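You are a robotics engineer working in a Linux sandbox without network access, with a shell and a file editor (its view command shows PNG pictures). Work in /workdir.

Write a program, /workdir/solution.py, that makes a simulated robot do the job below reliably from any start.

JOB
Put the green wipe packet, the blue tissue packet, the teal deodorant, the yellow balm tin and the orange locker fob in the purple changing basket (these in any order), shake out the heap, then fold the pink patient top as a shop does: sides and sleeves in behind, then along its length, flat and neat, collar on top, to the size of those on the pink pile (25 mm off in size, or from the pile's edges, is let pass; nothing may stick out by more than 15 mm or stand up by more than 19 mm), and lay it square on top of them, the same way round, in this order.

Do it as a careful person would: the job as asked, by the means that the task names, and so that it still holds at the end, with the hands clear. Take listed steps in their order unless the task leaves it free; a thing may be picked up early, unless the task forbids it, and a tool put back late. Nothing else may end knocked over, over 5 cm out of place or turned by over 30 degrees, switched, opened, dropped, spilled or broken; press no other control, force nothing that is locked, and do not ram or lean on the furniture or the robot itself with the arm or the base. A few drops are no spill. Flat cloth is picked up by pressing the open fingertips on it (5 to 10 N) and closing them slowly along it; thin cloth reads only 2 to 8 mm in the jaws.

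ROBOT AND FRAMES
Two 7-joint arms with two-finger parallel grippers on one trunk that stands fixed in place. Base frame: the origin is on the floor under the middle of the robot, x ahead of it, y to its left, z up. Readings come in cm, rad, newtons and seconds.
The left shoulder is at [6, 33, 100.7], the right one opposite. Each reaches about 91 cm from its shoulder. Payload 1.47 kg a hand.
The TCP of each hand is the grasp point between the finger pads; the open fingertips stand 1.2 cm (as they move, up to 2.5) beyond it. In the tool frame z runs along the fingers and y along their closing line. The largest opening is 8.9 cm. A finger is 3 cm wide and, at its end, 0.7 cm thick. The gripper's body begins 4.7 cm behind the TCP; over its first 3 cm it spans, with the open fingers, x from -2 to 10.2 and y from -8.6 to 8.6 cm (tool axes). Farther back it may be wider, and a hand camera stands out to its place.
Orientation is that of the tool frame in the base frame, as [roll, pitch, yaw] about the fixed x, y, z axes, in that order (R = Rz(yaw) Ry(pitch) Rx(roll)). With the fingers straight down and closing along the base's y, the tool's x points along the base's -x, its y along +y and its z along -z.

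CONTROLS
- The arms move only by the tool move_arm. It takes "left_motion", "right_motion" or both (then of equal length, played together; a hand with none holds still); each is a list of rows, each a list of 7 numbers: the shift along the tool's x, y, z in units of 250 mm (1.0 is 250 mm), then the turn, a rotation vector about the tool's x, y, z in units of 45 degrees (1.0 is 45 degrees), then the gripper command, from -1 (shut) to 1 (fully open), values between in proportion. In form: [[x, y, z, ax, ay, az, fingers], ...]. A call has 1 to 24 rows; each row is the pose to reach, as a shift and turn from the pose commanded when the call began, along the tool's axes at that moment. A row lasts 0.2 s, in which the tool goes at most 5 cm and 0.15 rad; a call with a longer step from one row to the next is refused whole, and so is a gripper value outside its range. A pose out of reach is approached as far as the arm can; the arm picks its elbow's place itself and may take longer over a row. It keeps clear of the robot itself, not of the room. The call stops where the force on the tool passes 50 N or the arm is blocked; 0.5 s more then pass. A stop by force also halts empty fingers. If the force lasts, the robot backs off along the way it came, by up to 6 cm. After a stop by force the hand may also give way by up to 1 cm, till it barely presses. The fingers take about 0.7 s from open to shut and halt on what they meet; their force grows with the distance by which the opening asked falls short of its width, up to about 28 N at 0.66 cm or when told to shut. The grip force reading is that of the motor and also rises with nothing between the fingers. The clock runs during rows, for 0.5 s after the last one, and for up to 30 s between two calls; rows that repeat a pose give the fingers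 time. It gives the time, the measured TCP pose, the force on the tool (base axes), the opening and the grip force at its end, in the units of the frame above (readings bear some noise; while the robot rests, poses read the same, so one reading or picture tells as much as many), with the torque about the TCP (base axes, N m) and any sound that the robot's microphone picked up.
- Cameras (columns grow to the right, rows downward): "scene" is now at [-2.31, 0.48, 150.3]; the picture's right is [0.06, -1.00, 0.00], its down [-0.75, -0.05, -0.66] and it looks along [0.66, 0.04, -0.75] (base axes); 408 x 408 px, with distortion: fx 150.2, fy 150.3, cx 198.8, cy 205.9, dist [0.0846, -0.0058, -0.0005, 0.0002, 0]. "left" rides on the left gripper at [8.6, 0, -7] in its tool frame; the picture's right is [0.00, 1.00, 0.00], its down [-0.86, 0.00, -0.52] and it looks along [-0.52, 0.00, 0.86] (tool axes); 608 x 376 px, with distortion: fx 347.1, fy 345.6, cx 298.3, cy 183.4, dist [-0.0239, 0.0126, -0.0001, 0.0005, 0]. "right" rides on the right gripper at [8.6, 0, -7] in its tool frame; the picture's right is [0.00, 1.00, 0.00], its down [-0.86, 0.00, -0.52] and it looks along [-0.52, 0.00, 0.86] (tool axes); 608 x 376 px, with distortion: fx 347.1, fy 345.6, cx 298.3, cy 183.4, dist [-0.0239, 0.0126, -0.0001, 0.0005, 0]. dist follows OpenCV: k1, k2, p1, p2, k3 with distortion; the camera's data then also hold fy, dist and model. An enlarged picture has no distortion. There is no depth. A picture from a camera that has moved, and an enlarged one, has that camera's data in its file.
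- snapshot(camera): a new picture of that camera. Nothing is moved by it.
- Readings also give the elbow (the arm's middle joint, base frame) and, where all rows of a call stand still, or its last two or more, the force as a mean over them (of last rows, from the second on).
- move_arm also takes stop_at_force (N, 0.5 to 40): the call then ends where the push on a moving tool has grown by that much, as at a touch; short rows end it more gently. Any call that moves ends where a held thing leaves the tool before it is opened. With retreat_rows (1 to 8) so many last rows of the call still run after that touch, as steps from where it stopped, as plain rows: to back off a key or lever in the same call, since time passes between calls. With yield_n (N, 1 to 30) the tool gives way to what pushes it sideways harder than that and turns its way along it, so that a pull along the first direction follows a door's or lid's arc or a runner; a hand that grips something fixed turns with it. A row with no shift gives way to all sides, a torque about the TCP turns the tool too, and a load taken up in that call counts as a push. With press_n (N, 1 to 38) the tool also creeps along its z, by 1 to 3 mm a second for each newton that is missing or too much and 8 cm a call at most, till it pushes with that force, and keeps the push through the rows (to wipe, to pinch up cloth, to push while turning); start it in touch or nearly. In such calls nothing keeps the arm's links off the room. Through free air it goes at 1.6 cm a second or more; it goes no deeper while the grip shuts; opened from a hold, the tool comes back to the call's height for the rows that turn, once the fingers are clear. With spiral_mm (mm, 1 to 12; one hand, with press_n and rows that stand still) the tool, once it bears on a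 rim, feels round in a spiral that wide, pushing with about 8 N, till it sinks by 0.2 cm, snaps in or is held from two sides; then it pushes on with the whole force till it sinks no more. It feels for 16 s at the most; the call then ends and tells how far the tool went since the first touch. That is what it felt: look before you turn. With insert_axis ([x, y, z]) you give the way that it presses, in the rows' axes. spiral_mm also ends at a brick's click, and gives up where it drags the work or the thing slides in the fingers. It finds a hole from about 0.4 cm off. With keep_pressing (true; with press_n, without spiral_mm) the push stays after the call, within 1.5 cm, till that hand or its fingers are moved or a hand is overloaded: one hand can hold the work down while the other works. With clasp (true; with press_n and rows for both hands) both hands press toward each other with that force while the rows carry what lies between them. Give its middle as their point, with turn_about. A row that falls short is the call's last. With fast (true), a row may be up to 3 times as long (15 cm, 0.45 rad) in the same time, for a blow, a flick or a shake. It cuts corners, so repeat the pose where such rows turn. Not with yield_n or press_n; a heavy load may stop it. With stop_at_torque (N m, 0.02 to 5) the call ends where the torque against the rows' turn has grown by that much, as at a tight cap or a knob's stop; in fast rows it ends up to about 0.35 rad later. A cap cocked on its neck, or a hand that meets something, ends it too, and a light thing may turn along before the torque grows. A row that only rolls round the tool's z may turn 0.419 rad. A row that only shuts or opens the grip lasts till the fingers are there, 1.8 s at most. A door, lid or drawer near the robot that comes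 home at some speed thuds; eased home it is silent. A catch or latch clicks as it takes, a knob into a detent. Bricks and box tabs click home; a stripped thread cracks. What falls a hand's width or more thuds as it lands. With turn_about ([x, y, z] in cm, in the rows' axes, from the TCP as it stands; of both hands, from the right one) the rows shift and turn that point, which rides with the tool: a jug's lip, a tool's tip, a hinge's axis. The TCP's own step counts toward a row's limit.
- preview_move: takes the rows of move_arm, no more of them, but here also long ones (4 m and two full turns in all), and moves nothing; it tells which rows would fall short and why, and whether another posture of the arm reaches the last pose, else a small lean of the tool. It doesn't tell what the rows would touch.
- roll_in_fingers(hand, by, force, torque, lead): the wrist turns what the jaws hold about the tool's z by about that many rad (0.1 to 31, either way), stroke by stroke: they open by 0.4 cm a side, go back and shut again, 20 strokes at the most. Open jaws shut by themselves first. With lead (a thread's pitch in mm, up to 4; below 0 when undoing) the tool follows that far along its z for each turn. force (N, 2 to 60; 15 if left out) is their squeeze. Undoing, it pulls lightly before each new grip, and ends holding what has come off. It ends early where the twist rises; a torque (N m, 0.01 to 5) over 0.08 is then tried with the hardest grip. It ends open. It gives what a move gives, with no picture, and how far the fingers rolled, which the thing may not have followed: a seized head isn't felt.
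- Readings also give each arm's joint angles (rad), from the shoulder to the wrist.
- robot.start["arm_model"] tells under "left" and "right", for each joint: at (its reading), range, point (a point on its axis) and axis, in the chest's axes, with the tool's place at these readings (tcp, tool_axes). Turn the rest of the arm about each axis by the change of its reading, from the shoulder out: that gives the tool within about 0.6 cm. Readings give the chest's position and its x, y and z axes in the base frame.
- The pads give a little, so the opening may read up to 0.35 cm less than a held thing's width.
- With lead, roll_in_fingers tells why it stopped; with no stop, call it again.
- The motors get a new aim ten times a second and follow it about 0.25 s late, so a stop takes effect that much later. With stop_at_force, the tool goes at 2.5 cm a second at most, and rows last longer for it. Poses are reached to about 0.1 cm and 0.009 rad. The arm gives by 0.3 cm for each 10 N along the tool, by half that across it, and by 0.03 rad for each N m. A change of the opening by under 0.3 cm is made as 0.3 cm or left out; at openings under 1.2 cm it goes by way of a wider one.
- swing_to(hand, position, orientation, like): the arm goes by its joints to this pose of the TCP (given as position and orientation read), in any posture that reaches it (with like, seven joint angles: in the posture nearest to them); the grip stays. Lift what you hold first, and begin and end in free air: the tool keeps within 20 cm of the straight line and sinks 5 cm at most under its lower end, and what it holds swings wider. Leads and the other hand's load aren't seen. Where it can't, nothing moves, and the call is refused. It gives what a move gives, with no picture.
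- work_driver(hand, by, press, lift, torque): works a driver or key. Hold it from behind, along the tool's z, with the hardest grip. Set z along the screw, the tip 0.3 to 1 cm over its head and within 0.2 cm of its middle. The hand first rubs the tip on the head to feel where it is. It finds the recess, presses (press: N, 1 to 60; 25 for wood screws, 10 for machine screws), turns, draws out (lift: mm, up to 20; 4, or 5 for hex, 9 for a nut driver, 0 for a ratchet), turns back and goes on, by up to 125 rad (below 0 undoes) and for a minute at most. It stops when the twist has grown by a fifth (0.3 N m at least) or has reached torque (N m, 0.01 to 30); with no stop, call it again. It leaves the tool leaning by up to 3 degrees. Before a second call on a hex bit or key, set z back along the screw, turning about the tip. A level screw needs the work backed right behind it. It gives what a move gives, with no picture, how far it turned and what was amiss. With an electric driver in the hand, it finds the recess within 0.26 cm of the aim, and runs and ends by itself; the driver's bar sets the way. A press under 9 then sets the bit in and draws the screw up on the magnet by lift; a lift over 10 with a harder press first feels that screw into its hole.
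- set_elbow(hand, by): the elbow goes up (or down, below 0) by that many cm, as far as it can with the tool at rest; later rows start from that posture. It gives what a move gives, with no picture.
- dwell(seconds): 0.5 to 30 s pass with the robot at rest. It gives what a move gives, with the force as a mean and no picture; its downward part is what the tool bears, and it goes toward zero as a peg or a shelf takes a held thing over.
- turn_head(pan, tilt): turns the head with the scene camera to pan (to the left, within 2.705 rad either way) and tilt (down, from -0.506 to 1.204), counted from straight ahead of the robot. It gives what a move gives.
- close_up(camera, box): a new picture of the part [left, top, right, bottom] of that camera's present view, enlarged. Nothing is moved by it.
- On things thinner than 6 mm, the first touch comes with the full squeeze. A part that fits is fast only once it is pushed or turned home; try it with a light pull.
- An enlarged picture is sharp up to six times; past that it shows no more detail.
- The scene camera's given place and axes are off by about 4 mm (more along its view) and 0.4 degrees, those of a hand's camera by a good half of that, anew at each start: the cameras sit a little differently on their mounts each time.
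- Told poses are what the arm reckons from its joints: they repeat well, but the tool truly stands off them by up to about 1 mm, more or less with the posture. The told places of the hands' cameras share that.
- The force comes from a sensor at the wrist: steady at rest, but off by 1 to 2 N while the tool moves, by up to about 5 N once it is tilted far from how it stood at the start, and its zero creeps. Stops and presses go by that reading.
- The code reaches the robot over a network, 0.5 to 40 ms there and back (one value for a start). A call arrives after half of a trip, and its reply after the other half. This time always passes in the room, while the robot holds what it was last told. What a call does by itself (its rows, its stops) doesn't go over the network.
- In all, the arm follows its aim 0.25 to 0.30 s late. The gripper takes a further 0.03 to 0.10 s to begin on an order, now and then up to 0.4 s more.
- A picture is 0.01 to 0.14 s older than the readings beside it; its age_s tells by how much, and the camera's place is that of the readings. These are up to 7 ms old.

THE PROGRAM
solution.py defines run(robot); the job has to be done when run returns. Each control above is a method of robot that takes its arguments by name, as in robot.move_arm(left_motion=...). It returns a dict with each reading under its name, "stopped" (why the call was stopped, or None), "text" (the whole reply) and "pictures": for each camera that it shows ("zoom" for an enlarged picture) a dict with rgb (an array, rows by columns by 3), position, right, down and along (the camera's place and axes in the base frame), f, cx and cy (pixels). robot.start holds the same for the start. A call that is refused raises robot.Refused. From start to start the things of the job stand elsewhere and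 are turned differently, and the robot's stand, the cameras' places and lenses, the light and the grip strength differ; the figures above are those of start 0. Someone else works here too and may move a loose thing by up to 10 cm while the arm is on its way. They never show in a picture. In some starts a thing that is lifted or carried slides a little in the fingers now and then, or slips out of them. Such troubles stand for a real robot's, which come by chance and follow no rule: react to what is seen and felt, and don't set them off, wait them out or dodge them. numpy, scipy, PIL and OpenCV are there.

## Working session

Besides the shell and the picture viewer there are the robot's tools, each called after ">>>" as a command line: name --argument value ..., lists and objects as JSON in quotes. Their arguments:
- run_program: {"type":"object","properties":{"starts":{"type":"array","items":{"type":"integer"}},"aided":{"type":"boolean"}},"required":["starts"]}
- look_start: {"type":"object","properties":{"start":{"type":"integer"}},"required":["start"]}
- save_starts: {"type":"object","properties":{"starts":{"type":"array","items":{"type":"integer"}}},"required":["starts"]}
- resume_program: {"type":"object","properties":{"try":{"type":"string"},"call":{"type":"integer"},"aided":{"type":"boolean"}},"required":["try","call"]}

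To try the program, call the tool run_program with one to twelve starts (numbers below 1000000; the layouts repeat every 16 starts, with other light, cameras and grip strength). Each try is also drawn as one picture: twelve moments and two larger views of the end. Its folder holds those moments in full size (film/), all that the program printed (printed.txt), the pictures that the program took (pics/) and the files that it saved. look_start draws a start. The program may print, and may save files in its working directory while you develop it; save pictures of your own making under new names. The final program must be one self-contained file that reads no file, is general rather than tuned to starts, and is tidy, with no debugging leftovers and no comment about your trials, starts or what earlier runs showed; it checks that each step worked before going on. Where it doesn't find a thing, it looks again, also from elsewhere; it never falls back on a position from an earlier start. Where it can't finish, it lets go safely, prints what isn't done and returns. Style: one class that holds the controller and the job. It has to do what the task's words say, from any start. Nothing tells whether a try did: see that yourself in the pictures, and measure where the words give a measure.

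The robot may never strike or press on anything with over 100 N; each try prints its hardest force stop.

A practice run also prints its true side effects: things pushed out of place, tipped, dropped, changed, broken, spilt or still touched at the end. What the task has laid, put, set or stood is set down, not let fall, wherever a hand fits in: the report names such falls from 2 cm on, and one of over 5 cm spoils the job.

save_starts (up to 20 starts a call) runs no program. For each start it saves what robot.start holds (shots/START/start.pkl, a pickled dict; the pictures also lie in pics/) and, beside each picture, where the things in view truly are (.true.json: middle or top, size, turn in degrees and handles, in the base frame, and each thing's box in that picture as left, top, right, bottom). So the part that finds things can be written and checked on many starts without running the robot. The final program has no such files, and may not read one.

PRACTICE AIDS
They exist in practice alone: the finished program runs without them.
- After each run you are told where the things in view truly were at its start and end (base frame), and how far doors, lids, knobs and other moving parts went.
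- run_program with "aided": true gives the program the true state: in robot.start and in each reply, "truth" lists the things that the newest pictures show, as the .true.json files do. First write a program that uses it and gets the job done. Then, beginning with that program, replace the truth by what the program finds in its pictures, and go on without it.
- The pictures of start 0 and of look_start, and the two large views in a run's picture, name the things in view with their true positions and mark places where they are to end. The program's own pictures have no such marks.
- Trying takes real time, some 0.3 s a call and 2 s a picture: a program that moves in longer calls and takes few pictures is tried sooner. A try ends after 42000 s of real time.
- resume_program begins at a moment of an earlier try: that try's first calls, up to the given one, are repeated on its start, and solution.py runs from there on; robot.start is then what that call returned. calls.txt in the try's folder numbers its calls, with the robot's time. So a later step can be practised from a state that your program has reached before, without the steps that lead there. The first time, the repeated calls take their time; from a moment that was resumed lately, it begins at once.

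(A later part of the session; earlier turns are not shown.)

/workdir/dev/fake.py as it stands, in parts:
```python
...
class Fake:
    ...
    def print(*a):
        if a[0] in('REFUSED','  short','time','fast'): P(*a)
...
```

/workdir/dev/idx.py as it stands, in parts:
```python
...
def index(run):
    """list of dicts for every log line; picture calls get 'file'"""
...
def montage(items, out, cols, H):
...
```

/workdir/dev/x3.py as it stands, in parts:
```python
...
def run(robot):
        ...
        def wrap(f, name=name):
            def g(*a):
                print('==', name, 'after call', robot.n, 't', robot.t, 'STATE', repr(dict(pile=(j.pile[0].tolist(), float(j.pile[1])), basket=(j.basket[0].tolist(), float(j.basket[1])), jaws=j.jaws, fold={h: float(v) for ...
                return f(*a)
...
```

>>> run_program --starts '[212,213,214,215,216,217,218,219,220,221,222,223]' --aided true

```text
start 212: the program ran to its end; ended at 526 s after 244 calls; force stops 0; side effects: patient top is still touched; picture: runs/020_start212/film.png
truly, at the start (base frame, cm): green wipe packet middle [60.1, 36.7, 75.4], turned -9.0 degrees; cubicle basket top [66.9, 54.1, 74.4], turned -93.0 degrees; blue tissue packet middle [58.9, 29.3, 75.5], turned -9.0 degrees; teal deodorant middle [57.8, 22.4, 77.5], turned -99.0 degrees; yellow balm tin middle [56.8, 16.1, 75.5], turned -99.0 degrees; orange locker fob middle [55.9, 9.8, 75.2], turned -99.0 degrees; pink patient top middle [81.8, 14.8, 78.4], its own corners (two of the hem, then the upper outer ends) [[91.2, 15.6, 74.4], [80.8, 12.9, 74.2], [89.9, 27.3, 75.2], [88.7, 8.8, 74.1]], the middle of its top edge [70.9, 17.9, 74.5], 12% lying open; toiletries tray middle [58.0, 23.4, 74.4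], turned -99.0 degrees
truly, at the end (base frame, cm): green wipe packet middle [69.6, 49.6, 75.4], turned -3.0 degrees; cubicle basket top [66.9, 54.1, 74.4], turned -93.0 degrees; yellow balm tin middle [62.5, 49.0, 75.5], turned -102.0 degrees; orange locker fob middle [62.8, 54.2, 75.2], turned -93.0 degrees; pink patient top middle [86.1, 12.4, 77.5], its own corners (two of the hem, then the upper outer ends) [[90.3, 23.9, 74.1], [86.1, 31.7, 87.6], [80.7, 5.8, 79.0], [68.2, 9.4, 74.1]], the middle of its top edge [89.1, -16.3, 78.5], 29% lying open; toiletries tray middle [58.0, 23.4, 74.4], turned -99.0 degrees; purple changing basket middle [66.9, 54.1, 76.5], turned -93.0 degrees; folded pink top middle [72.2, -25.4, 77.3], turned -85.0 degrees; linen tray middle [73.1, -25.7, 74.4], turned -86.0 degrees; folded pink top middle [72.9, -25.8, 75.4], turned -87.0 degrees; blue jar lid middle [72.7, 5.5, 35.4], turned -90.0 degrees; yellow jar lid middle [72.7, -4.5, 35.4], turned -90.0 degrees

start 213: the program ran to its end; ended at 354 s after 195 calls; force stops 0; side effects: none; picture: runs/020_start213/film.png
truly, at the start (base frame, cm): green wipe packet middle [55.2, 32.8, 75.4], turned 1.0 degrees; cubicle basket top [69.9, 50.6, 74.4], turned -100.0 degrees; blue tissue packet middle [55.3, 25.3, 75.5], turned 1.0 degrees; teal deodorant middle [55.5, 18.3, 77.5], turned -89.0 degrees; yellow balm tin middle [55.6, 11.9, 75.5], turned -89.0 degrees; orange locker fob middle [55.7, 5.5, 75.2], turned -89.0 degrees; pink patient top middle [80.2, 14.3, 78.4], its own corners (two of the hem, then the upper outer ends) [[70.8, 13.4, 74.4], [81.2, 16.1, 74.2], [72.1, 1.7, 75.2], [73.3, 20.2, 74.1]], the middle of its top edge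 [91.1, 11.1, 74.5], 12% lying open; toiletries tray middle [55.4, 19.3, 74.4], turned -89.0 degrees
truly, at the end (base frame, cm): green wipe packet middle [72.0, 46.0, 75.4], turned -10.0 degrees; cubicle basket top [69.9, 50.6, 74.4], turned -100.0 degrees; blue tissue packet middle [73.6, 54.7, 75.5], turned -10.0 degrees; teal deodorant middle [66.5, 57.2, 77.5], turned -99.0 degrees; yellow balm tin middle [65.0, 46.1, 75.5], turned -98.0 degrees; orange locker fob middle [66.0, 51.3, 75.2], turned -100.0 degrees; pink patient top middle [74.9, -26.1, 79.4], its own corners (two of the hem, then the upper outer ends) [[86.3, -14.4, 77.2], [84.9, -40.5, 78.6], [81.4, -29.4, 80.9], [88.4, -14.9, 78.5]], the middle of its top edge [85.2, -31.2, 78.5], 30% lying open; purple changing basket middle [69.9, 50.6, 76.5], turned -100.0 degrees

start 214: the program ran to its end; ended at 397 s after 221 calls; force stops 0; side effects: none; picture: runs/020_start214/film.png
truly, at the start (base frame, cm): green wipe packet middle [59.4, 33.0, 75.4], turned -9.0 degrees; cubicle basket top [60.1, 53.4, 74.4], turned -90.0 degrees; blue tissue packet middle [58.3, 25.6, 75.5], turned -9.0 degrees; teal deodorant middle [57.2, 18.7, 77.5], turned -99.0 degrees; yellow balm tin middle [56.2, 12.4, 75.5], turned -99.0 degrees; orange locker fob middle [55.2, 6.0, 75.2], turned -99.0 degrees; pink patient top middle [80.2, 14.3, 78.4], its own corners (two of the hem, then the upper outer ends) [[70.8, 13.4, 74.4], [81.2, 16.1, 74.2], [72.1, 1.7, 75.2], [73.3, 20.2, 74.1]], the middle of its top edge [91.1, 11.1, 74.5], 12% lying open; purple changing basket middle [60.1, 53.4, 76.5], turned -90.0 degrees
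truly, at the end (base frame, cm): green wipe packet middle [63.0, 48.9, 75.4], turned 0.0 degrees; cubicle basket top [60.1, 53.4, 74.4], turned -90.0 degrees; blue tissue packet middle [63.2, 57.8, 75.5], turned 0.0 degrees; teal deodorant middle [55.8, 59.3, 77.5], turned -99.0 degrees; yellow balm tin middle [56.2, 48.0, 75.5], turned -99.0 degrees; orange locker fob middle [56.3, 53.3, 75.2], turned -90.0 degrees; pink patient top middle [72.2, -31.1, 79.6], its own corners (two of the hem, then the upper outer ends) [[82.7, -40.1, 79.6], [72.9, -10.9, 74.2], [85.8, -13.4, 76.2], [82.4, -24.1, 80.5]], the middle of its top edge [88.2, -35.9, 79.4], 31% lying open; purple changing basket middle [60.1, 53.4, 76.5], turned -90.0 degrees

start 215: the program ran to its end; ended at 322 s after 170 calls; force stops 0; side effects: patient top on the floor; picture: runs/020_start215/film.png
truly, at the start (base frame, cm): green wipe packet middle [59.3, 32.5, 75.4], turned -7.0 degrees; cubicle basket top [67.9, 52.1, 74.4], turned -94.0 degrees; blue tissue packet middle [58.4, 25.0, 75.5], turned -7.0 degrees; teal deodorant middle [57.5, 18.1, 77.5], turned -97.0 degrees; yellow balm tin middle [56.7, 11.8, 75.5], turned -97.0 degrees; orange locker fob middle [55.9, 5.4, 75.2], turned -97.0 degrees; pink patient top middle [81.8, 9.8, 78.4], its own corners (two of the hem, then the upper outer ends) [[91.2, 10.6, 74.4], [80.8, 7.9, 74.2], [89.9, 22.3, 75.2], [88.7, 3.8, 74.1]], the middle of its top edge [70.9, 12.9, 74.5], 12% lying open; toiletries tray middle [57.6, 19.1, 74.4], turned -97.0 degrees
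truly, at the end (base frame, cm): green wipe packet middle [70.4, 47.6, 75.4], turned -4.0 degrees; cubicle basket top [67.9, 52.1, 74.4], turned -94.0 degrees; blue tissue packet middle [70.9, 56.4, 75.5], turned -4.0 degrees; teal deodorant middle [63.8, 58.1, 77.5], turned -103.0 degrees; yellow balm tin middle [63.5, 47.1, 75.5], turned -101.0 degrees; orange locker fob middle [63.8, 52.2, 75.2], turned -94.0 degrees; pink patient top middle [23.0, -8.8, 6.0], its own corners (two of the hem, then the upper outer ends) [[44.4, -6.3, 0.2], [35.6, -32.8, 0.2], [14.8, -1.6, 12.0], [19.5, 7.2, 6.2]], the middle of its top edge [15.6, -10.6, 6.5], 30% lying open; purple changing basket middle [67.9, 52.1, 76.5], turned -94.0 degrees
truly, parts that move: disinfectant spray trigger turns from 0 (shut) to 22 (open) degrees: -0 at the start, -0 to -0 on the way, -0 at the end

start 216: the program ran to its end; ended at 401 s after 217 calls; force stops 0; side effects: none; picture: runs/020_start216/film.png
truly, at the start (base frame, cm): green wipe packet middle [57.2, 31.8, 75.4], turned -2.0 degrees; cubicle basket top [59.0, 48.3, 74.4], turned -91.0 degrees; blue tissue packet middle [56.9, 24.3, 75.5], turned -2.0 degrees; teal deodorant middle [56.6, 17.3, 77.5], turned -92.0 degrees; yellow balm tin middle [56.3, 10.9, 75.5], turned -92.0 degrees; orange locker fob middle [56.1, 4.5, 75.2], turned -92.0 degrees; pink patient top middle [80.2, 14.3, 78.4], its own corners (two of the hem, then the upper outer ends) [[70.8, 13.4, 74.4], [81.2, 16.1, 74.2], [72.1, 1.7, 75.2], [73.3, 20.2, 74.1]], the middle of its top edge [91.1, 11.1, 74.5], 12% lying open; toiletries tray middle [56.7, 18.3, 74.4], turned -92.0 degrees; purple changing basket middle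 [59.0, 48.3, 76.5], turned -91.0 degrees
truly, at the end (base frame, cm): green wipe packet middle [61.9, 43.9, 75.4], turned 0.0 degrees; cubicle basket top [59.0, 48.3, 74.4], turned -91.0 degrees; blue tissue packet middle [61.9, 52.7, 75.5], turned 0.0 degrees; teal deodorant middle [54.6, 53.9, 77.5], turned -93.0 degrees; yellow balm tin middle [55.1, 42.8, 75.5], turned -93.0 degrees; orange locker fob middle [55.0, 48.1, 75.2], turned -90.0 degrees; pink patient top middle [72.5, -29.5, 79.5], its own corners (two of the hem, then the upper outer ends) [[76.9, -53.2, 73.2], [73.3, -22.4, 78.5], [86.1, -24.7, 79.6], [85.7, -48.0, 74.9]], the middle of its top edge [88.8, -18.0, 78.3], 32% lying open; purple changing basket middle [59.0, 48.3, 76.5], turned -91.0 degrees

start 217: the program ran to its end; ended at 523 s after 246 calls; force stops 0; side effects: patient top is still touched; picture: runs/020_start217/film.png
truly, at the start (base frame, cm): green wipe packet middle [56.3, 33.7, 75.4], turned -4.0 degrees; cubicle basket top [64.9, 53.2, 74.4], turned -61.0 degrees; blue tissue packet middle [55.9, 26.2, 75.5], turned -4.0 degrees; teal deodorant middle [55.4, 19.2, 77.5], turned -94.0 degrees; yellow balm tin middle [55.0, 12.8, 75.5], turned -94.0 degrees; orange locker fob middle [54.6, 6.4, 75.2], turned -94.0 degrees; pink patient top middle [80.2, 14.3, 78.4], its own corners (two of the hem, then the upper outer ends) [[70.8, 13.4, 74.4], [81.2, 16.1, 74.2], [72.1, 1.7, 75.2], [73.3, 20.2, 74.1]], the middle of its top edge [91.1, 11.1, 74.5], 12% lying open; toiletries tray middle [55.5, 20.2, 74.4], turned -94.0 degrees; purple changing basket middle [64.9, 53.2, 76.5], turned -61.0 degrees
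truly, at the end (base frame, cm): green wipe packet middle [69.4, 51.1, 75.4], turned 30.0 degrees; cubicle basket top [64.9, 53.2, 74.4], turned -61.0 degrees; blue tissue packet middle [65.2, 58.8, 75.5], turned 30.0 degrees; teal deodorant middle [58.2, 56.4, 77.5], turned -64.0 degrees; yellow balm tin middle [64.0, 46.7, 75.5], turned -64.0 degrees; orange locker fob middle [61.3, 51.2, 75.2], turned -60.0 degrees; pink patient top middle [67.1, 14.3, 114.4], its own corners (two of the hem, then the upper outer ends) [[63.6, 27.9, 138.0], [65.6, -0.7, 139.5], [65.2, -2.5, 93.1], [66.5, 29.6, 101.0]], the middle of its top edge [65.5, 20.3, 83.9], 12% lying open

start 218: the program ran to its end; ended at 430 s after 227 calls; force stops 0; side effects: none; picture: runs/020_start218/film.png
truly, at the start (base frame, cm): green wipe packet middle [58.5, 44.1, 75.4], turned 0.0 degrees; cubicle basket top [68.2, 61.7, 74.4], turned -99.0 degrees; blue tissue packet middle [58.5, 36.6, 75.5], turned 0.0 degrees; teal deodorant middle [58.5, 29.6, 77.5], turned -90.0 degrees; yellow balm tin middle [58.5, 23.2, 75.5], turned -90.0 degrees; orange locker fob middle [58.5, 16.8, 75.2], turned -90.0 degrees; pink patient top middle [80.2, 24.3, 78.4], its own corners (two of the hem, then the upper outer ends) [[70.8, 23.4, 74.4], [81.2, 26.1, 74.2], [72.1, 11.7, 75.2], [73.3, 30.2, 74.1]], the middle of its top edge [91.1, 21.1, 74.5], 12% lying open; toiletries tray middle [58.5, 30.6, 74.4], turned -90.0 degrees; purple changing basket middle [68.2, 61.7, 76.5], turned -99.0 degrees
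truly, at the end (base frame, cm): green wipe packet middle [70.3, 56.8, 75.4], turned -9.0 degrees; cubicle basket top [68.2, 61.7, 74.4], turned -99.0 degrees; blue tissue packet middle [71.9, 65.6, 75.5], turned -9.0 degrees; teal deodorant middle [64.6, 68.3, 77.5], turned -101.0 degrees; yellow balm tin middle [63.4, 57.0, 75.5], turned -100.0 degrees; orange locker fob middle [64.4, 62.2, 75.2], turned -100.0 degrees; pink patient top middle [73.5, -19.6, 79.5], its own corners (two of the hem, then the upper outer ends) [[81.4, -26.7, 79.2], [71.6, -6.7, 76.8], [81.3, -7.1, 77.9], [87.5, -36.8, 79.9]], the middle of its top edge [87.1, -11.4, 78.5], 31% lying open; purple changing basket middle [68.2, 61.7, 76.5], turned -99.0 degrees
truly, parts that move: disinfectant spray trigger turns from 0 (shut) to 22 (open) degrees: -0 at the start, -0 to -0 on the way, -0 at the end

start 219: the program ran to its end; ended at 522 s after 265 calls; force stops 0; side effects: patient top is still touched; picture: runs/020_start219/film.png
truly, at the start (base frame, cm): green wipe packet middle [54.7, 37.1, 75.4], turned 0.0 degrees; cubicle basket top [60.2, 58.8, 74.4], turned -96.0 degrees; blue tissue packet middle [54.7, 29.6, 75.5], turned 0.0 degrees; teal deodorant middle [54.8, 22.6, 77.5], turned -90.0 degrees; yellow balm tin middle [54.8, 16.2, 75.5], turned -90.0 degrees; orange locker fob middle [54.8, 9.8, 75.2], turned -90.0 degrees; pink patient top middle [80.2, 19.3, 78.4], its own corners (two of the hem, then the upper outer ends) [[70.8, 18.4, 74.4], [81.2, 21.1, 74.2], [72.1, 6.7, 75.2], [73.3, 25.2, 74.1]], the middle of its top edge [91.1, 16.1, 74.5], 12% lying open; toiletries tray middle [54.8, 23.6, 74.4], turned -90.0 degrees
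truly, at the end (base frame, cm): green wipe packet middle [62.8, 54.3, 75.4], turned -5.0 degrees; cubicle basket top [60.2, 58.8, 74.4], turned -96.0 degrees; yellow balm tin middle [55.6, 54.0, 75.5], turned -95.0 degrees; orange locker fob middle [56.4, 59.2, 75.2], turned -96.0 degrees; pink patient top middle [69.7, 3.3, 76.9], its own corners (two of the hem, then the upper outer ends) [[76.3, -24.7, 78.5], [69.6, -23.2, 78.5], [63.6, 8.5, 74.1], [78.2, 24.9, 74.1]], the middle of its top edge [57.3, 28.0, 75.6], 44% lying open; folded pink top middle [74.9, -23.4, 77.3], turned -78.0 degrees; folded pink top middle [75.6, -23.9, 75.4], turned -81.0 degrees; linen tray middle [75.8, -23.8, 74.4], turned -79.0 degrees; toiletries tray middle [54.8, 23.6, 74.4], turned -90.0 degrees

start 220: the program ran to its end; ended at 520 s after 258 calls; force stops 0; side effects: patient top is still touched; picture: runs/020_start220/film.png
truly, at the start (base frame, cm): green wipe packet middle [57.3, 32.1, 75.4], turned 0.0 degrees; cubicle basket top [65.9, 52.0, 74.4], turned -114.0 degrees; blue tissue packet middle [57.3, 24.6, 75.5], turned 0.0 degrees; teal deodorant middle [57.2, 17.6, 77.5], turned -90.0 degrees; yellow balm tin middle [57.2, 11.2, 75.5], turned -90.0 degrees; orange locker fob middle [57.2, 4.8, 75.2], turned -90.0 degrees; pink patient top middle [80.2, 14.3, 78.4], its own corners (two of the hem, then the upper outer ends) [[70.8, 13.4, 74.4], [81.2, 16.1, 74.2], [72.1, 1.7, 75.2], [73.3, 20.2, 74.1]], the middle of its top edge [91.1, 11.1, 74.5], 12% lying open; toiletries tray middle [57.2, 18.6, 74.4], turned -90.0 degrees; folded pink top middle [73.9, -28.8, 77.3], turned -100.0 degrees; folded pink top middle [74.4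, -29.5, 75.4], turned -102.0 degrees; linen tray middle [74.6, -29.4, 74.4], turned -101.0 degrees
truly, at the end (base frame, cm): green wipe packet middle [66.7, 46.5, 75.4], turned -24.0 degrees; cubicle basket top [65.9, 52.0, 74.4], turned -114.0 degrees; blue tissue packet middle [70.5, 54.4, 75.5], turned -24.0 degrees; teal deodorant middle [64.3, 58.8, 77.5], turned -114.0 degrees; yellow balm tin middle [59.9, 48.4, 75.5], turned -114.0 degrees; orange locker fob middle [62.2, 53.0, 75.2], turned -114.0 degrees; pink patient top middle [66.1, 20.9, 131.1], its own corners (two of the hem, then the upper outer ends) [[63.2, 27.3, 110.0], [65.6, 39.4, 136.8], [71.9, 33.1, 111.6], [61.1, -2.3, 137.8]], the middle of its top edge [65.0, 4.4, 115.6], 11% lying open
truly, parts that move: disinfectant spray trigger turns from 0 (shut) to 22 (open) degrees: -0 at the start, -0 to -0 on the way, -0 at the end

start 221: the program ran to its end; ended at 524 s after 261 calls; force stops 0; side effects: patient top is still touched; picture: runs/020_start221/film.png
truly, at the start (base frame, cm): green wipe packet middle [58.2, 31.4, 75.4], turned -6.0 degrees; cubicle basket top [62.3, 52.8, 74.4], turned -101.0 degrees; blue tissue packet middle [57.4, 24.0, 75.5], turned -6.0 degrees; teal deodorant middle [56.6, 17.0, 77.5], turned -96.0 degrees; yellow balm tin middle [55.9, 10.6, 75.5], turned -96.0 degrees; orange locker fob middle [55.3, 4.3, 75.2], turned -96.0 degrees; pink patient top middle [80.2, 14.3, 78.4], its own corners (two of the hem, then the upper outer ends) [[70.8, 13.4, 74.4], [81.2, 16.1, 74.2], [72.1, 1.7, 75.2], [73.3, 20.2, 74.1]], the middle of its top edge [91.1, 11.1, 74.5], 12% lying open; toiletries tray middle [56.7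, 18.0, 74.4], turned -96.0 degrees
truly, at the end (base frame, cm): green wipe packet middle [64.2, 48.1, 75.4], turned -10.0 degrees; cubicle basket top [62.3, 52.8, 74.4], turned -101.0 degrees; blue tissue packet middle [65.8, 56.8, 75.5], turned -10.0 degrees; teal deodorant middle [58.9, 59.3, 77.5], turned -107.0 degrees; yellow balm tin middle [57.4, 48.2, 75.5], turned -106.0 degrees; orange locker fob middle [58.2, 53.4, 75.2], turned -100.0 degrees; pink patient top middle [62.2, -3.1, 76.3], its own corners (two of the hem, then the upper outer ends) [[66.2, -42.9, 79.7], [45.9, -32.2, 69.6], [50.1, 15.3, 74.1], [48.7, 7.2, 74.2]], the middle of its top edge [73.5, 28.3, 78.1], 53% lying open; folded pink top middle [74.4, -29.1, 77.3], turned -84.0 degrees; folded pink top middle [75.1, -29.6, 75.4], turned -86.0 degrees; linen tray middle [75.3, -29.4, 74.4], turned -85.0 degrees; toiletries tray middle [56.7, 18.0, 74.4], turned -96.0 degrees; purple changing basket middle [62.3, 52.8, 76.5], turned -101.0 degrees
truly, parts that move: disinfectant spray trigger turns from 0 (shut) to 22 (open) degrees: -0 at the start, -0 to -0 on the way, -0 at the end

start 222: the program ran to its end; ended at 440 s after 218 calls; force stops 0; side effects: none; picture: runs/020_start222/film.png
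truly, at the start (base frame, cm): green wipe packet middle [57.9, 41.5, 75.4], turned -3.0 degrees; cubicle basket top [63.6, 62.0, 74.4], turned -95.0 degrees; blue tissue packet middle [57.5, 34.1, 75.5], turned -3.0 degrees; teal deodorant middle [57.1, 27.1, 77.5], turned -93.0 degrees; yellow balm tin middle [56.8, 20.7, 75.5], turned -93.0 degrees; orange locker fob middle [56.4, 14.3, 75.2], turned -93.0 degrees; pink patient top middle [81.8, 19.8, 78.4], its own corners (two of the hem, then the upper outer ends) [[91.2, 20.6, 74.4], [80.8, 17.9, 74.2], [89.9, 32.3, 75.2], [88.7, 13.8, 74.1]], the middle of its top edge [70.9, 22.9, 74.5], 12% lying open; toiletries tray middle [57.2, 28.1, 74.4], turned -93.0 degrees; purple changing basket middle [63.6, 62.0, 76.5], turned -95.0 degrees; folded pink top middle [74.4, -18.3, 77.3], turned -81.0 degrees
truly, at the end (base frame, cm): green wipe packet middle [66.4, 57.1, 75.4], turned -5.0 degrees; cubicle basket top [63.6, 62.0, 74.4], turned -95.0 degrees; blue tissue packet middle [67.1, 65.9, 75.5], turned -5.0 degrees; teal deodorant middle [59.8, 67.7, 77.5], turned -99.0 degrees; yellow balm tin middle [59.5, 56.5, 75.5], turned -100.0 degrees; orange locker fob middle [59.9, 61.8, 75.2], turned -95.0 degrees; pink patient top middle [67.0, 13.9, 77.6], its own corners (two of the hem, then the upper outer ends) [[62.2, 2.2, 75.1], [67.2, 1.9, 75.8], [67.7, 6.5, 74.1], [68.5, 24.5, 75.2]], the middle of its top edge [62.4, 18.5, 74.2], 16% lying open; purple changing basket middle [63.6, 62.0, 76.5], turned -95.0 degrees

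start 223: the program ran to its end; ended at 522 s after 252 calls; force stops 0; side effects: patient top is still touched; picture: runs/020_start223/film.png
truly, at the start (base frame, cm): green wipe packet middle [56.2, 37.9, 75.4], turned -1.0 degrees; cubicle basket top [64.9, 58.5, 74.4], turned -81.0 degrees; blue tissue packet middle [56.1, 30.4, 75.5], turned -1.0 degrees; teal deodorant middle [56.0, 23.4, 77.5], turned -91.0 degrees; yellow balm tin middle [55.9, 17.0, 75.5], turned -91.0 degrees; orange locker fob middle [55.8, 10.6, 75.2], turned -91.0 degrees; pink patient top middle [81.8, 14.8, 78.4], its own corners (two of the hem, then the upper outer ends) [[91.2, 15.6, 74.4], [80.8, 12.9, 74.2], [89.9, 27.3, 75.2], [88.7, 8.8, 74.1]], the middle of its top edge [70.9, 17.9, 74.5], 12% lying open
truly, at the end (base frame, cm): green wipe packet middle [68.6, 54.8, 75.4], turned 10.0 degrees; cubicle basket top [64.9, 58.5, 74.4], turned -81.0 degrees; blue tissue packet middle [67.0, 63.4, 75.5], turned 10.0 degrees; teal deodorant middle [59.5, 63.5, 77.5], turned -81.0 degrees; yellow balm tin middle [62.0, 52.6, 75.5], turned -81.0 degrees; orange locker fob middle [61.2, 57.7, 75.2], turned -80.0 degrees; pink patient top middle [80.6, 4.0, 88.9], its own corners (two of the hem, then the upper outer ends) [[83.4, -3.5, 115.6], [83.4, -0.4, 100.4], [80.2, 14.0, 74.1], [81.2, 8.9, 77.4]], the middle of its top edge [64.4, 8.2, 74.2], 12% lying open; toiletries tray middle [56.0, 24.4, 74.4], turned -91.0 degrees; folded pink top middle [72.9, -23.4, 77.3], turned -85.0 degrees; linen tray middle [73.8, -23.7, 74.4], turned -87.0 degrees; folded pink top middle [73.6, -23.9, 75.4], turned -88.0 degrees; blue jar lid middle [72.7, 5.5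, 35.4], turned -90.0 degrees; purple changing basket middle [64.9, 58.5, 76.5], turned -81.0 degrees
truly, parts that move: disinfectant spray trigger turns from 0 (shut) to 22 (open) degrees: -0 at the start, -0 to -0 on the way, -0 at the end
```

```bash
cd /workdir; for s in 212 213 214 215 216 217; do echo "=========== $s"; grep -v '^#' runs/020_start$s/log.txt | sed 's/ STATE.*//; s/np.float64//g; s/after call/@/' | grep -v '^pick\|^locate\|^head\|^stretch\|^outline\|^tip\|^pinch\|== hang\|== hand_over\|== hold_up' | sed -E 's/([0-9]\.[0-9]{2})[0-9]+/\1/g' | cut -c1-200; done
```

```text
=========== 212
hold None 58.9 0.47 99.0 24.5
== take_next_corner @ 114 t 204.8
next corner left 7.0 -7.43 24.5 30
hold None 51.2 0.83 43.0 46.5
== flip @ 131 t 239.2
hold neck 28.5 0.71 41.0 57.5
== flip @ 144 t 271.9
hold hem 27.9 0.78 34.0 58.0
== lay_out @ 159 t 306.1
laid out 108.19 1633.76 [(24.92), (31.88), (29.96), (31.92), (32.52), (33.12), (9.52)]
== take_side @ 163 t 312.0
Starting over: the neck is not at the top's far end.
hold None 60.3 0.96 47.5 42.0
== flip @ 199 t 405.2
hold hem 40.7 0.69 48.5 58.5
== take_next_corner @ 213 t 441.9
next corner left 4.0 0.65 58.5 44
hold None 56.8 0.89 51.0 41.0
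== flip @ 228 t 469.7
hold hem 40.8 0.53 44.0 56.5
== take_next_corner @ 239 t 505.6
next corner left 11.0 6.09 56.5 44
LATE
=========== 213
hold None 67.4 0.69 51.5 41.0
== take_next_corner @ 110 t 176.2
next corner right 21.0 15.29 40.5 44
hold None 56.5 0.97 45.0 42.5
== flip @ 125 t 206.1
hold hem 37.0 0.93 46.0 53.0
== lay_out @ 139 t 238.4
laid out 109.99 2547.20 [(34.28), (41.56), (42.44), (47.68), (56.80), (53.36), (31.0)]
== take_side @ 143 t 244.4
neck (array([86.3, 18.3]), (0.10), (0.38)) front 0.88 hem [47.8 -5.1]
== turn_side @ 156 t 278.9
== fold_sides @ 163 t 290.2
lacks [(3.05), (3.55)]
lacks [(0.27), (1.84)]
lacks [(0.16), (1.85)]
== take_crease @ 173 t 305.6
strip -8.32 [56.  55.4 55.2 54.5 54.2] [82.4 83.2 83.2 83.3 83.2] (array([70.2, 27.1]), (1.51), (0.47)) 0.86
== lay_on_pile @ 182 t 333.1
=========== 214
hold None 65.1 0.64 61.0 34.0
== take_next_corner @ 114 t 171.2
next corner right 18.0 21.95 33.5 44
hold None 62.3 0.96 47.5 43.5
== flip @ 132 t 207.6
hold hem 39.9 0.84 48.5 52.5
== lay_out @ 146 t 242.5
laid out 110.39 2531.04 [(38.36), (42.96), (43.04), (48.08), (51.36), (53.56), (25.92)]
== take_side @ 150 t 248.3
neck (array([82.8,  2.9]), (-0.15), (0.39)) front 0.17 hem [49.  -9.6]
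== turn_side @ 163 t 284.0
== turn_over @ 168 t 293.4
turn over [61.5 33.3] (array([59.2, 32.5]), (1.67), (0.27)) [ 73.1 -22. ]
== fold_sides @ 196 t 351.3
lacks [(0.05), (-0.69)]
== take_crease @ 201 t 363.1
strip -9.64 [48.6 48.4 46.4 46.6 47.2] [76.6 76.6 76.4 76.2 76. ] (array([64.6, 26.1]), (1.62), (0.40)) 0.09
== lay_on_pile @ 209 t 378.6
=========== 215
hold None 61.5 0.32 59.5 32.0
== take_next_corner @ 108 t 181.9
next corner left 11.5 4.72 32.0 30
hold None 38.5 0.9 31.5 52.5
== flip @ 122 t 216.0
hold neck 22.1 0.63 32.5 58.5
== flip @ 136 t 251.3
hold hem 35.6 0.75 33.5 46.5
== lay_out @ 151 t 283.8
laid out 105.99 1919.52 [(33.32), (34.6), (36.92), (37.2), (38.44), (38.6), (0.56)]
== take_side @ 155 t 289.9
Starting over: the top is not where it should be.
Starting over: the top is not where it should be.
Starting over: the top is not where it should be.
=========== 216
hold None 66.8 0.62 49.5 45.0
== take_next_corner @ 108 t 169.2
next corner left 22.5 -13.41 45.0 44
hold None 61.2 0.98 45.5 47.0
== flip @ 125 t 199.2
hold hem 37.6 0.82 49.5 56.5
== lay_out @ 138 t 230.8
laid out 107.19 2384.0 [(35.52), (42.28), (43.52), (49.08), (57.04), (51.4), (3.48)]
== take_side @ 142 t 236.9
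neck (array([84.6, 22.1]), (0.26), (0.35)) front 0.14 hem [47.4 -8.8]
== turn_side @ 155 t 272.6
== turn_over @ 162 t 283.7
turn over [63.6 42.7] (array([63.2, 36.7]), (1.36), (0.40)) [ 72.9 -23.5]
== fold_sides @ 186 t 341.9
lacks [(4.05), (4.30)]
lacks [(0.02), (0.87)]
lacks [(0.15), (0.87)]
== take_crease @ 196 t 359.1
strip -9.81 [56.  55.8 55.4 55.2 54.8] [82.8 83.  83.2 83.8 83.4] (array([68.8, 25.9]), (1.51), (0.30)) 0.20
== lay_on_pile @ 204 t 380.3
=========== 217
hold None 61.4 0.38 62.0 27.5
== take_next_corner @ 108 t 175.6
next corner right 7.0 -4.67 27.5 30
hold None 35.4 0.86 38.0 50.0
== flip @ 121 t 208.9
hold neck 27.2 0.67 41.0 61.5
== flip @ 135 t 243.8
hold hem 46.0 0.49 35.0 43.5
== take_next_corner @ 153 t 281.9
next corner left 13.0 6.50 43.5 44
hold None 43.8 0.55 27.5 63.0
== take_next_corner @ 165 t 314.6
next corner right 17.0 -2.88 63.0 44
hold None 56.7 0.5 42.0 51.0
== take_next_corner @ 180 t 351.5
next corner left 18.5 -2.83 51.0 44
hold None 54.4 0.97 45.0 49.0
== flip @ 193 t 378.4
Starting over: the hem's corners were not found.
hold None 66.0 0.54 67.0 27.0
== take_next_corner @ 227 t 469.5
next corner right 5.5 -9.99 27.0 30
hold None 33.5 1.0 41.0 52.5
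== flip @ 239 t 496.9
LATE
```

```bash
cd /workdir && for s in 218 219 220 221 222 223; do echo "=========== $s"; grep -v '^#' runs/020_start$s/log.txt | sed 's/ STATE.*//; s/np.float64//g; s/after call/@/' | grep -v '^pick\|^locate\|^head\|^stretch\|^outline\|^tip\|^pinch\|== hang\|== hand_over\|== hold_up' | sed -E 's/([0-9]\.[0-9]{2})[0-9]+/\1/g' | cut -c1-200; done; cat dev/idx.py
```

```text
=========== 218
hold None 71.6 0.67 52.0 42.0
== take_next_corner @ 119 t 201.7
next corner left 22.0 -15.77 42.0 44
hold None 65.0 0.98 46.5 50.0
== flip @ 137 t 238.3
hold hem 40.8 0.74 50.0 60.0
== lay_out @ 150 t 270.8
laid out 109.99 2509.44 [(38.72), (44.32), (43.80), (44.96), (49.84), (55.52), (19.64)]
== take_side @ 154 t 277.4
neck (array([84.6, 31.4]), (0.20), (0.46)) front 0.13 hem [49.1 -0.1]
== turn_side @ 167 t 307.9
== turn_over @ 174 t 320.3
turn over [61.5 51.5] (array([60.8, 46.9]), (1.41), (0.37)) [ 73.1 -14.1]
== fold_sides @ 197 t 371.9
lacks [(3.30), (4.05)]
lacks [(0.77), (1.03)]
lacks [(-0.01), (0.37)]
== take_crease @ 206 t 387.1
strip 0.48 [55.4 55.4 54.8 55.  54.6] [83.8 83.  83.  83.6 84.1] (array([71.1, 35.9]), (1.46), (0.31)) 0.21
== lay_on_pile @ 214 t 408.3
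=========== 219
hold None 69.2 0.69 50.5 41.5
== take_next_corner @ 110 t 178.7
next corner right 20.5 13.42 41.0 44
hold None 59.1 0.98 46.0 44.0
== flip @ 126 t 211.4
Starting over: the top is not in the fingers.
hold None 71.3 0.7 51.5 40.5
== take_next_corner @ 169 t 311.1
next corner right 23.5 15.85 40.0 44
hold None 60.0 1.0 45.5 45.5
== flip @ 184 t 344.4
hold hem 40.1 0.89 48.0 58.5
== lay_out @ 196 t 376.4
laid out 107.92 2282.56 [(38.2), (42.08), (42.80), (41.52), (44.4), (54.6), (6.24)]
== take_side @ 200 t 382.9
neck (array([85.7, 27.2]), (0.26), (0.49)) front 0.10 hem [47.8 -5.1]
== turn_side @ 213 t 413.4
== turn_over @ 220 t 424.3
turn over [61.5 50.7] (array([63.8, 47.8]), (1.41), (0.31)) [ 73.1 -15.8]
== fold_sides @ 247 t 484.0
lacks [(4.30), (4.80)]
lacks [(1.54), (0.68)]
lacks [(1.55), (0.57)]
== take_crease @ 257 t 502.0
strip -2.07 [56.2 56.  56.4 56.6 56.4] [83.  82.6 82.2 83.6 84.2] (array([69.7, 33.8]), (1.57), (0.34)) 0.17
== lay_on_pile @ 265 t 521.8
LATE
=========== 220
hold None 59.6 0.75 56.0 30.0
== take_next_corner @ 108 t 173.7
next corner left 18.0 -26.80 27.0 44
hold None 59.4 0.97 47.0 49.0
== flip @ 124 t 208.4
hold hem 35.9 0.76 47.5 58.5
== lay_out @ 137 t 241.4
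laid out 108.79 2327.52 [(32.8), (41.28), (40.72), (42.76), (49.64), (53.12), (14.96)]
== take_side @ 141 t 247.4
neck (array([86.2, 26.6]), (0.20), (0.47)) front 0.11 hem [47.8 -2.9]
== turn_side @ 154 t 280.3
== turn_over @ 161 t 292.6
turn over [61.5 44.9] (array([68.1, 38.8]), (1.41), (0.35)) [ 73.1 -20.6]
Starting over: the top could not be pinched.
hold None 69.7 0.4 66.5 38.0
== take_next_corner @ 208 t 396.1
next corner right 9.0 -18.82 38.0 30
hold None 33.9 0.73 45.0 62.5
== flip @ 221 t 432.1
hold neck 32.0 0.37 36.5 32.5
== flip @ 234 t 460.5
hold hem 20.5 0.69 30.5 41.5
== take_next_corner @ 246 t 488.2
next corner left 5.0 1.77 41.5 44
hold None 44.5 0.77 45.0 31.5
== flip @ 258 t 520.2
LATE
=========== 221
hold None 63.5 0.71 58.0 29.0
== take_next_corner @ 109 t 175.7
next corner left 25.0 -25.73 29.0 44
hold None 59.2 0.93 47.5 50.5
== flip @ 125 t 210.9
hold hem 39.7 0.85 45.5 61.0
== lay_out @ 138 t 246.4
laid out 102.79 2172.32 [(37.76), (42.96), (42.64), (44.88), (48.24), (42.92), (0.64)]
laid out 102.79 2202.56 [(37.72), (42.76), (42.64), (46.48), (50.08), (43.80), (0.0)]
laid out 102.86 2213.92 [(37.6), (42.80), (42.64), (47.0), (49.96), (44.48), (0.0)]
Starting over: the top does not lie flat.
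hold None 71.7 0.68 51.5 39.5
== take_next_corner @ 180 t 341.9
next corner right 23.5 15.62 39.5 44
hold None 55.9 0.98 44.5 44.5
== flip @ 195 t 371.0
hold hem 40.1 0.9 50.5 56.5
== lay_out @ 208 t 401.6
laid out 107.99 2433.28 [(38.24), (42.68), (42.92), (47.08), (50.88), (53.64), (11.8)]
== take_side @ 212 t 407.8
neck (array([84.6,  3.4]), (-0.15), (0.44)) front 0.34 hem [48.2 -9.3]
== turn_side @ 225 t 444.5
== turn_over @ 232 t 455.6
turn over [61.5 37. ] (array([61.8, 36.4]), (1.62), (0.25)) [ 73.1 -21.7]
== fold_sides @ 258 t 516.2
lacks [(0.05), (-2.19)]
LATE
=========== 222
Starting over: the top is not in the fingers.
hold None 64.1 0.48 65.5 34.0
== take_next_corner @ 119 t 210.0
next corner right 5.5 -9.54 34.0 30
hold None 36.5 0.87 43.0 62.0
== flip @ 132 t 244.7
hold neck 32.9 0.97 33.5 55.5
== flip @ 147 t 277.4
hold hem 27.0 0.7 35.5 61.0
== lay_out @ 159 t 309.4
laid out 110.39 1871.36 [(23.08), (29.96), (33.2), (35.52), (34.88), (44.08), (25.52)]
== take_side @ 163 t 315.8
neck (array([86.9, 25. ]), (0.10), (0.35)) front 0.23 hem [48.   1.2]
== turn_side @ 176 t 351.3
== turn_over @ 184 t 364.1
turn over [61.5 55.9] (array([64.8, 50.2]), (1.46), (0.42)) [ 73.1 -10.4]
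Starting over: the top could not be pinched.
Starting over: the top is not in the fingers.
=========== 223
hold None 61.6 0.38 56.0 32.5
== take_next_corner @ 112 t 180.4
next corner right 10.0 -11.32 32.5 30
hold None 36.2 0.69 32.0 61.0
== take_next_corner @ 125 t 213.9
next corner right 21.0 0.90 61.0 44
hold None 56.8 0.87 52.0 29.0
== flip @ 140 t 249.7
hold hem 45.1 0.48 35.5 63.5
== take_next_corner @ 155 t 285.8
next corner left 12.0 1.96 63.5 44
hold None 62.2 0.97 46.0 48.0
== flip @ 172 t 322.3
hold hem 36.6 0.86 46.0 54.0
== lay_out @ 183 t 352.9
laid out 110.39 2361.6 [(34.56), (41.48), (40.4), (42.80), (48.92), (50.24), (27.6)]
== take_side @ 187 t 359.0
neck (array([84.8, 26.4]), (0.26), (0.34)) front 0.27 hem [48.  -2.9]
== turn_side @ 208 t 412.9
== turn_over @ 214 t 423.2
turn over [61.5 45.3] (array([66.8, 41.8]), (1.30), (0.42)) [ 73.1 -16.1]
Starting over: the top could not be pinched.
LATE
import re, glob, os, sys, ast, numpy as np
def index(run):
    """list of dicts for every log line; picture calls get 'file'"""
    files = sorted(f for f in glob.glob(run + '/pics/*.png') if not os.path.basename(f).startswith('000'))
    out = []; k = 0
    for l in open(run + '/log.txt'):
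        l = l.rstrip('\n'); d = dict(line=l)
        m = re.match(r'#(\d+) (\d+)s (\w+)', l)
        if m:
            d.update(n=int(m[1]), real=int(m[2]), call=m[3])
            t = re.search(r"TRUTH (\{.*?\})", l)
            if t: d['truth'] = ast.literal_eval(t[1])
            for h in 'lr':
                p = re.search(r'\| %s \[(.*?)\] F \[(.*?)\] o ([\d.]+)' % h, l)
                if p: d[h] = np.array(p[1].split(), float); d[h + 'F'] = np.array(p[2].split(), float); d[h + 'o'] = float(p[3])
            t = re.search(r' t ([\d.]+) late', l)
            if t: d['t'] = float(t[1])
            if m[3] in ('snapshot', 'close_up') and k < len(files): d['file'] = files[k]; k += 1
        out.append(d)
    return out
def before(idx, prefix):
    res = []; last = None
    for d in idx:
        if 'file' in d: last = d
        if d['line'].startswith(prefix): res.append((last, d['line']))
    return res
def montage(items, out, cols, H):
    import cv2
    ims = []
    for f, label in items:
        im = cv2.imread(f); im = cv2.resize(im, (int(im.shape[1] * H / im.shape[0]), H), interpolation=cv2.INTER_AREA)
        cv2.putText(im, label, (3, 13), 0, 0.42, (0, 255, 255), 1); ims.append(im)
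    rows = [np.hstack(ims[i:i + cols]) for i in range(0, len(ims), cols)]
    W = max(r.shape[1] for r in rows)
    cv2.imwrite(out, np.vstack([np.pad(r, ((0, 0), (0, W - r.shape[1]), (0, 0))) for r in rows]))
```

```bash
cd /workdir && cat > dev/stage.py <<'E'
import sys; sys.path.insert(0,'/workdir/dev')
from idx import *
def pics(run, first, last=None, which=-1):
    idx=index(run); starts=[i for i,d in enumerate(idx) if d['line'].startswith('== '+first)]
    if not starts: return []
    out=[]
    for d in idx[starts[which]+1:]:
        if last and d['line'].startswith(tuple('== '+l for l in last.split(','))): break
        if 'file' in d: out.append((d['file'], run.split('start')[1]+' #%d'%d['n']))
    return out
if __name__=='__main__':
    run, first, last, cols, H = sys.argv[1], sys.argv[2], sys.argv[3], int(sys.argv[4]), int(sys.argv[5]); items=[]
    for s in sys.argv[6:]: items+=pics(f'/workdir/runs/{run}_start{s}', first, None if last=='-' else last)
    montage(items,'/tmp/m.png',cols,H); print(len(items))
E
python3 dev/stage.py 020 take_crease - 4 380 213 216
```

```text
14
```

View /tmp/m.png

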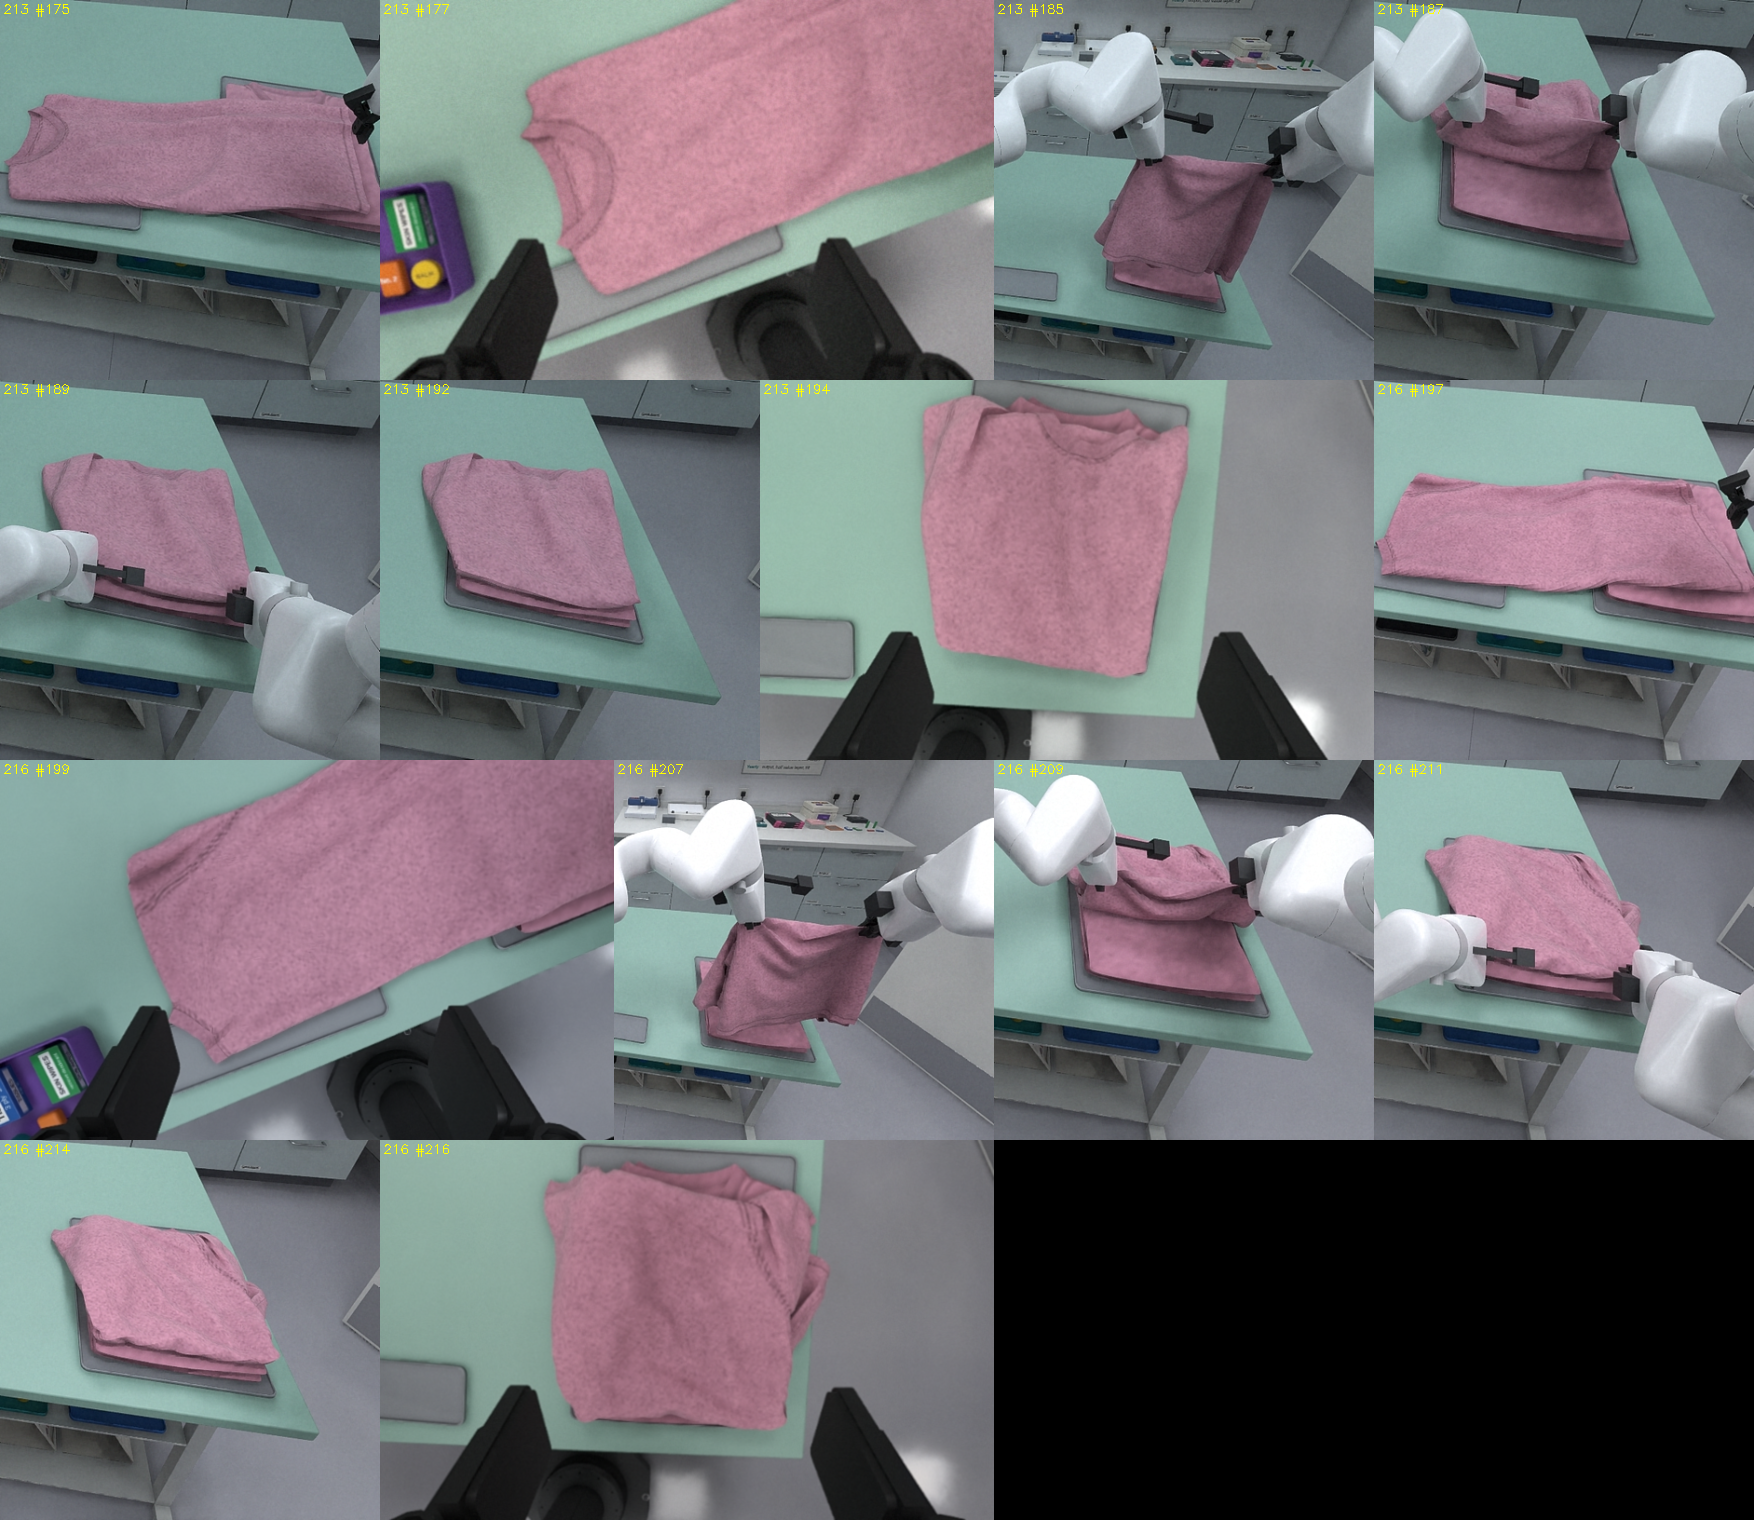

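```bash
cd /workdir && python3 dev/stage.py 020 take_side fold_sides,hang 5 300 214 216 218 219
```

```text
24
```

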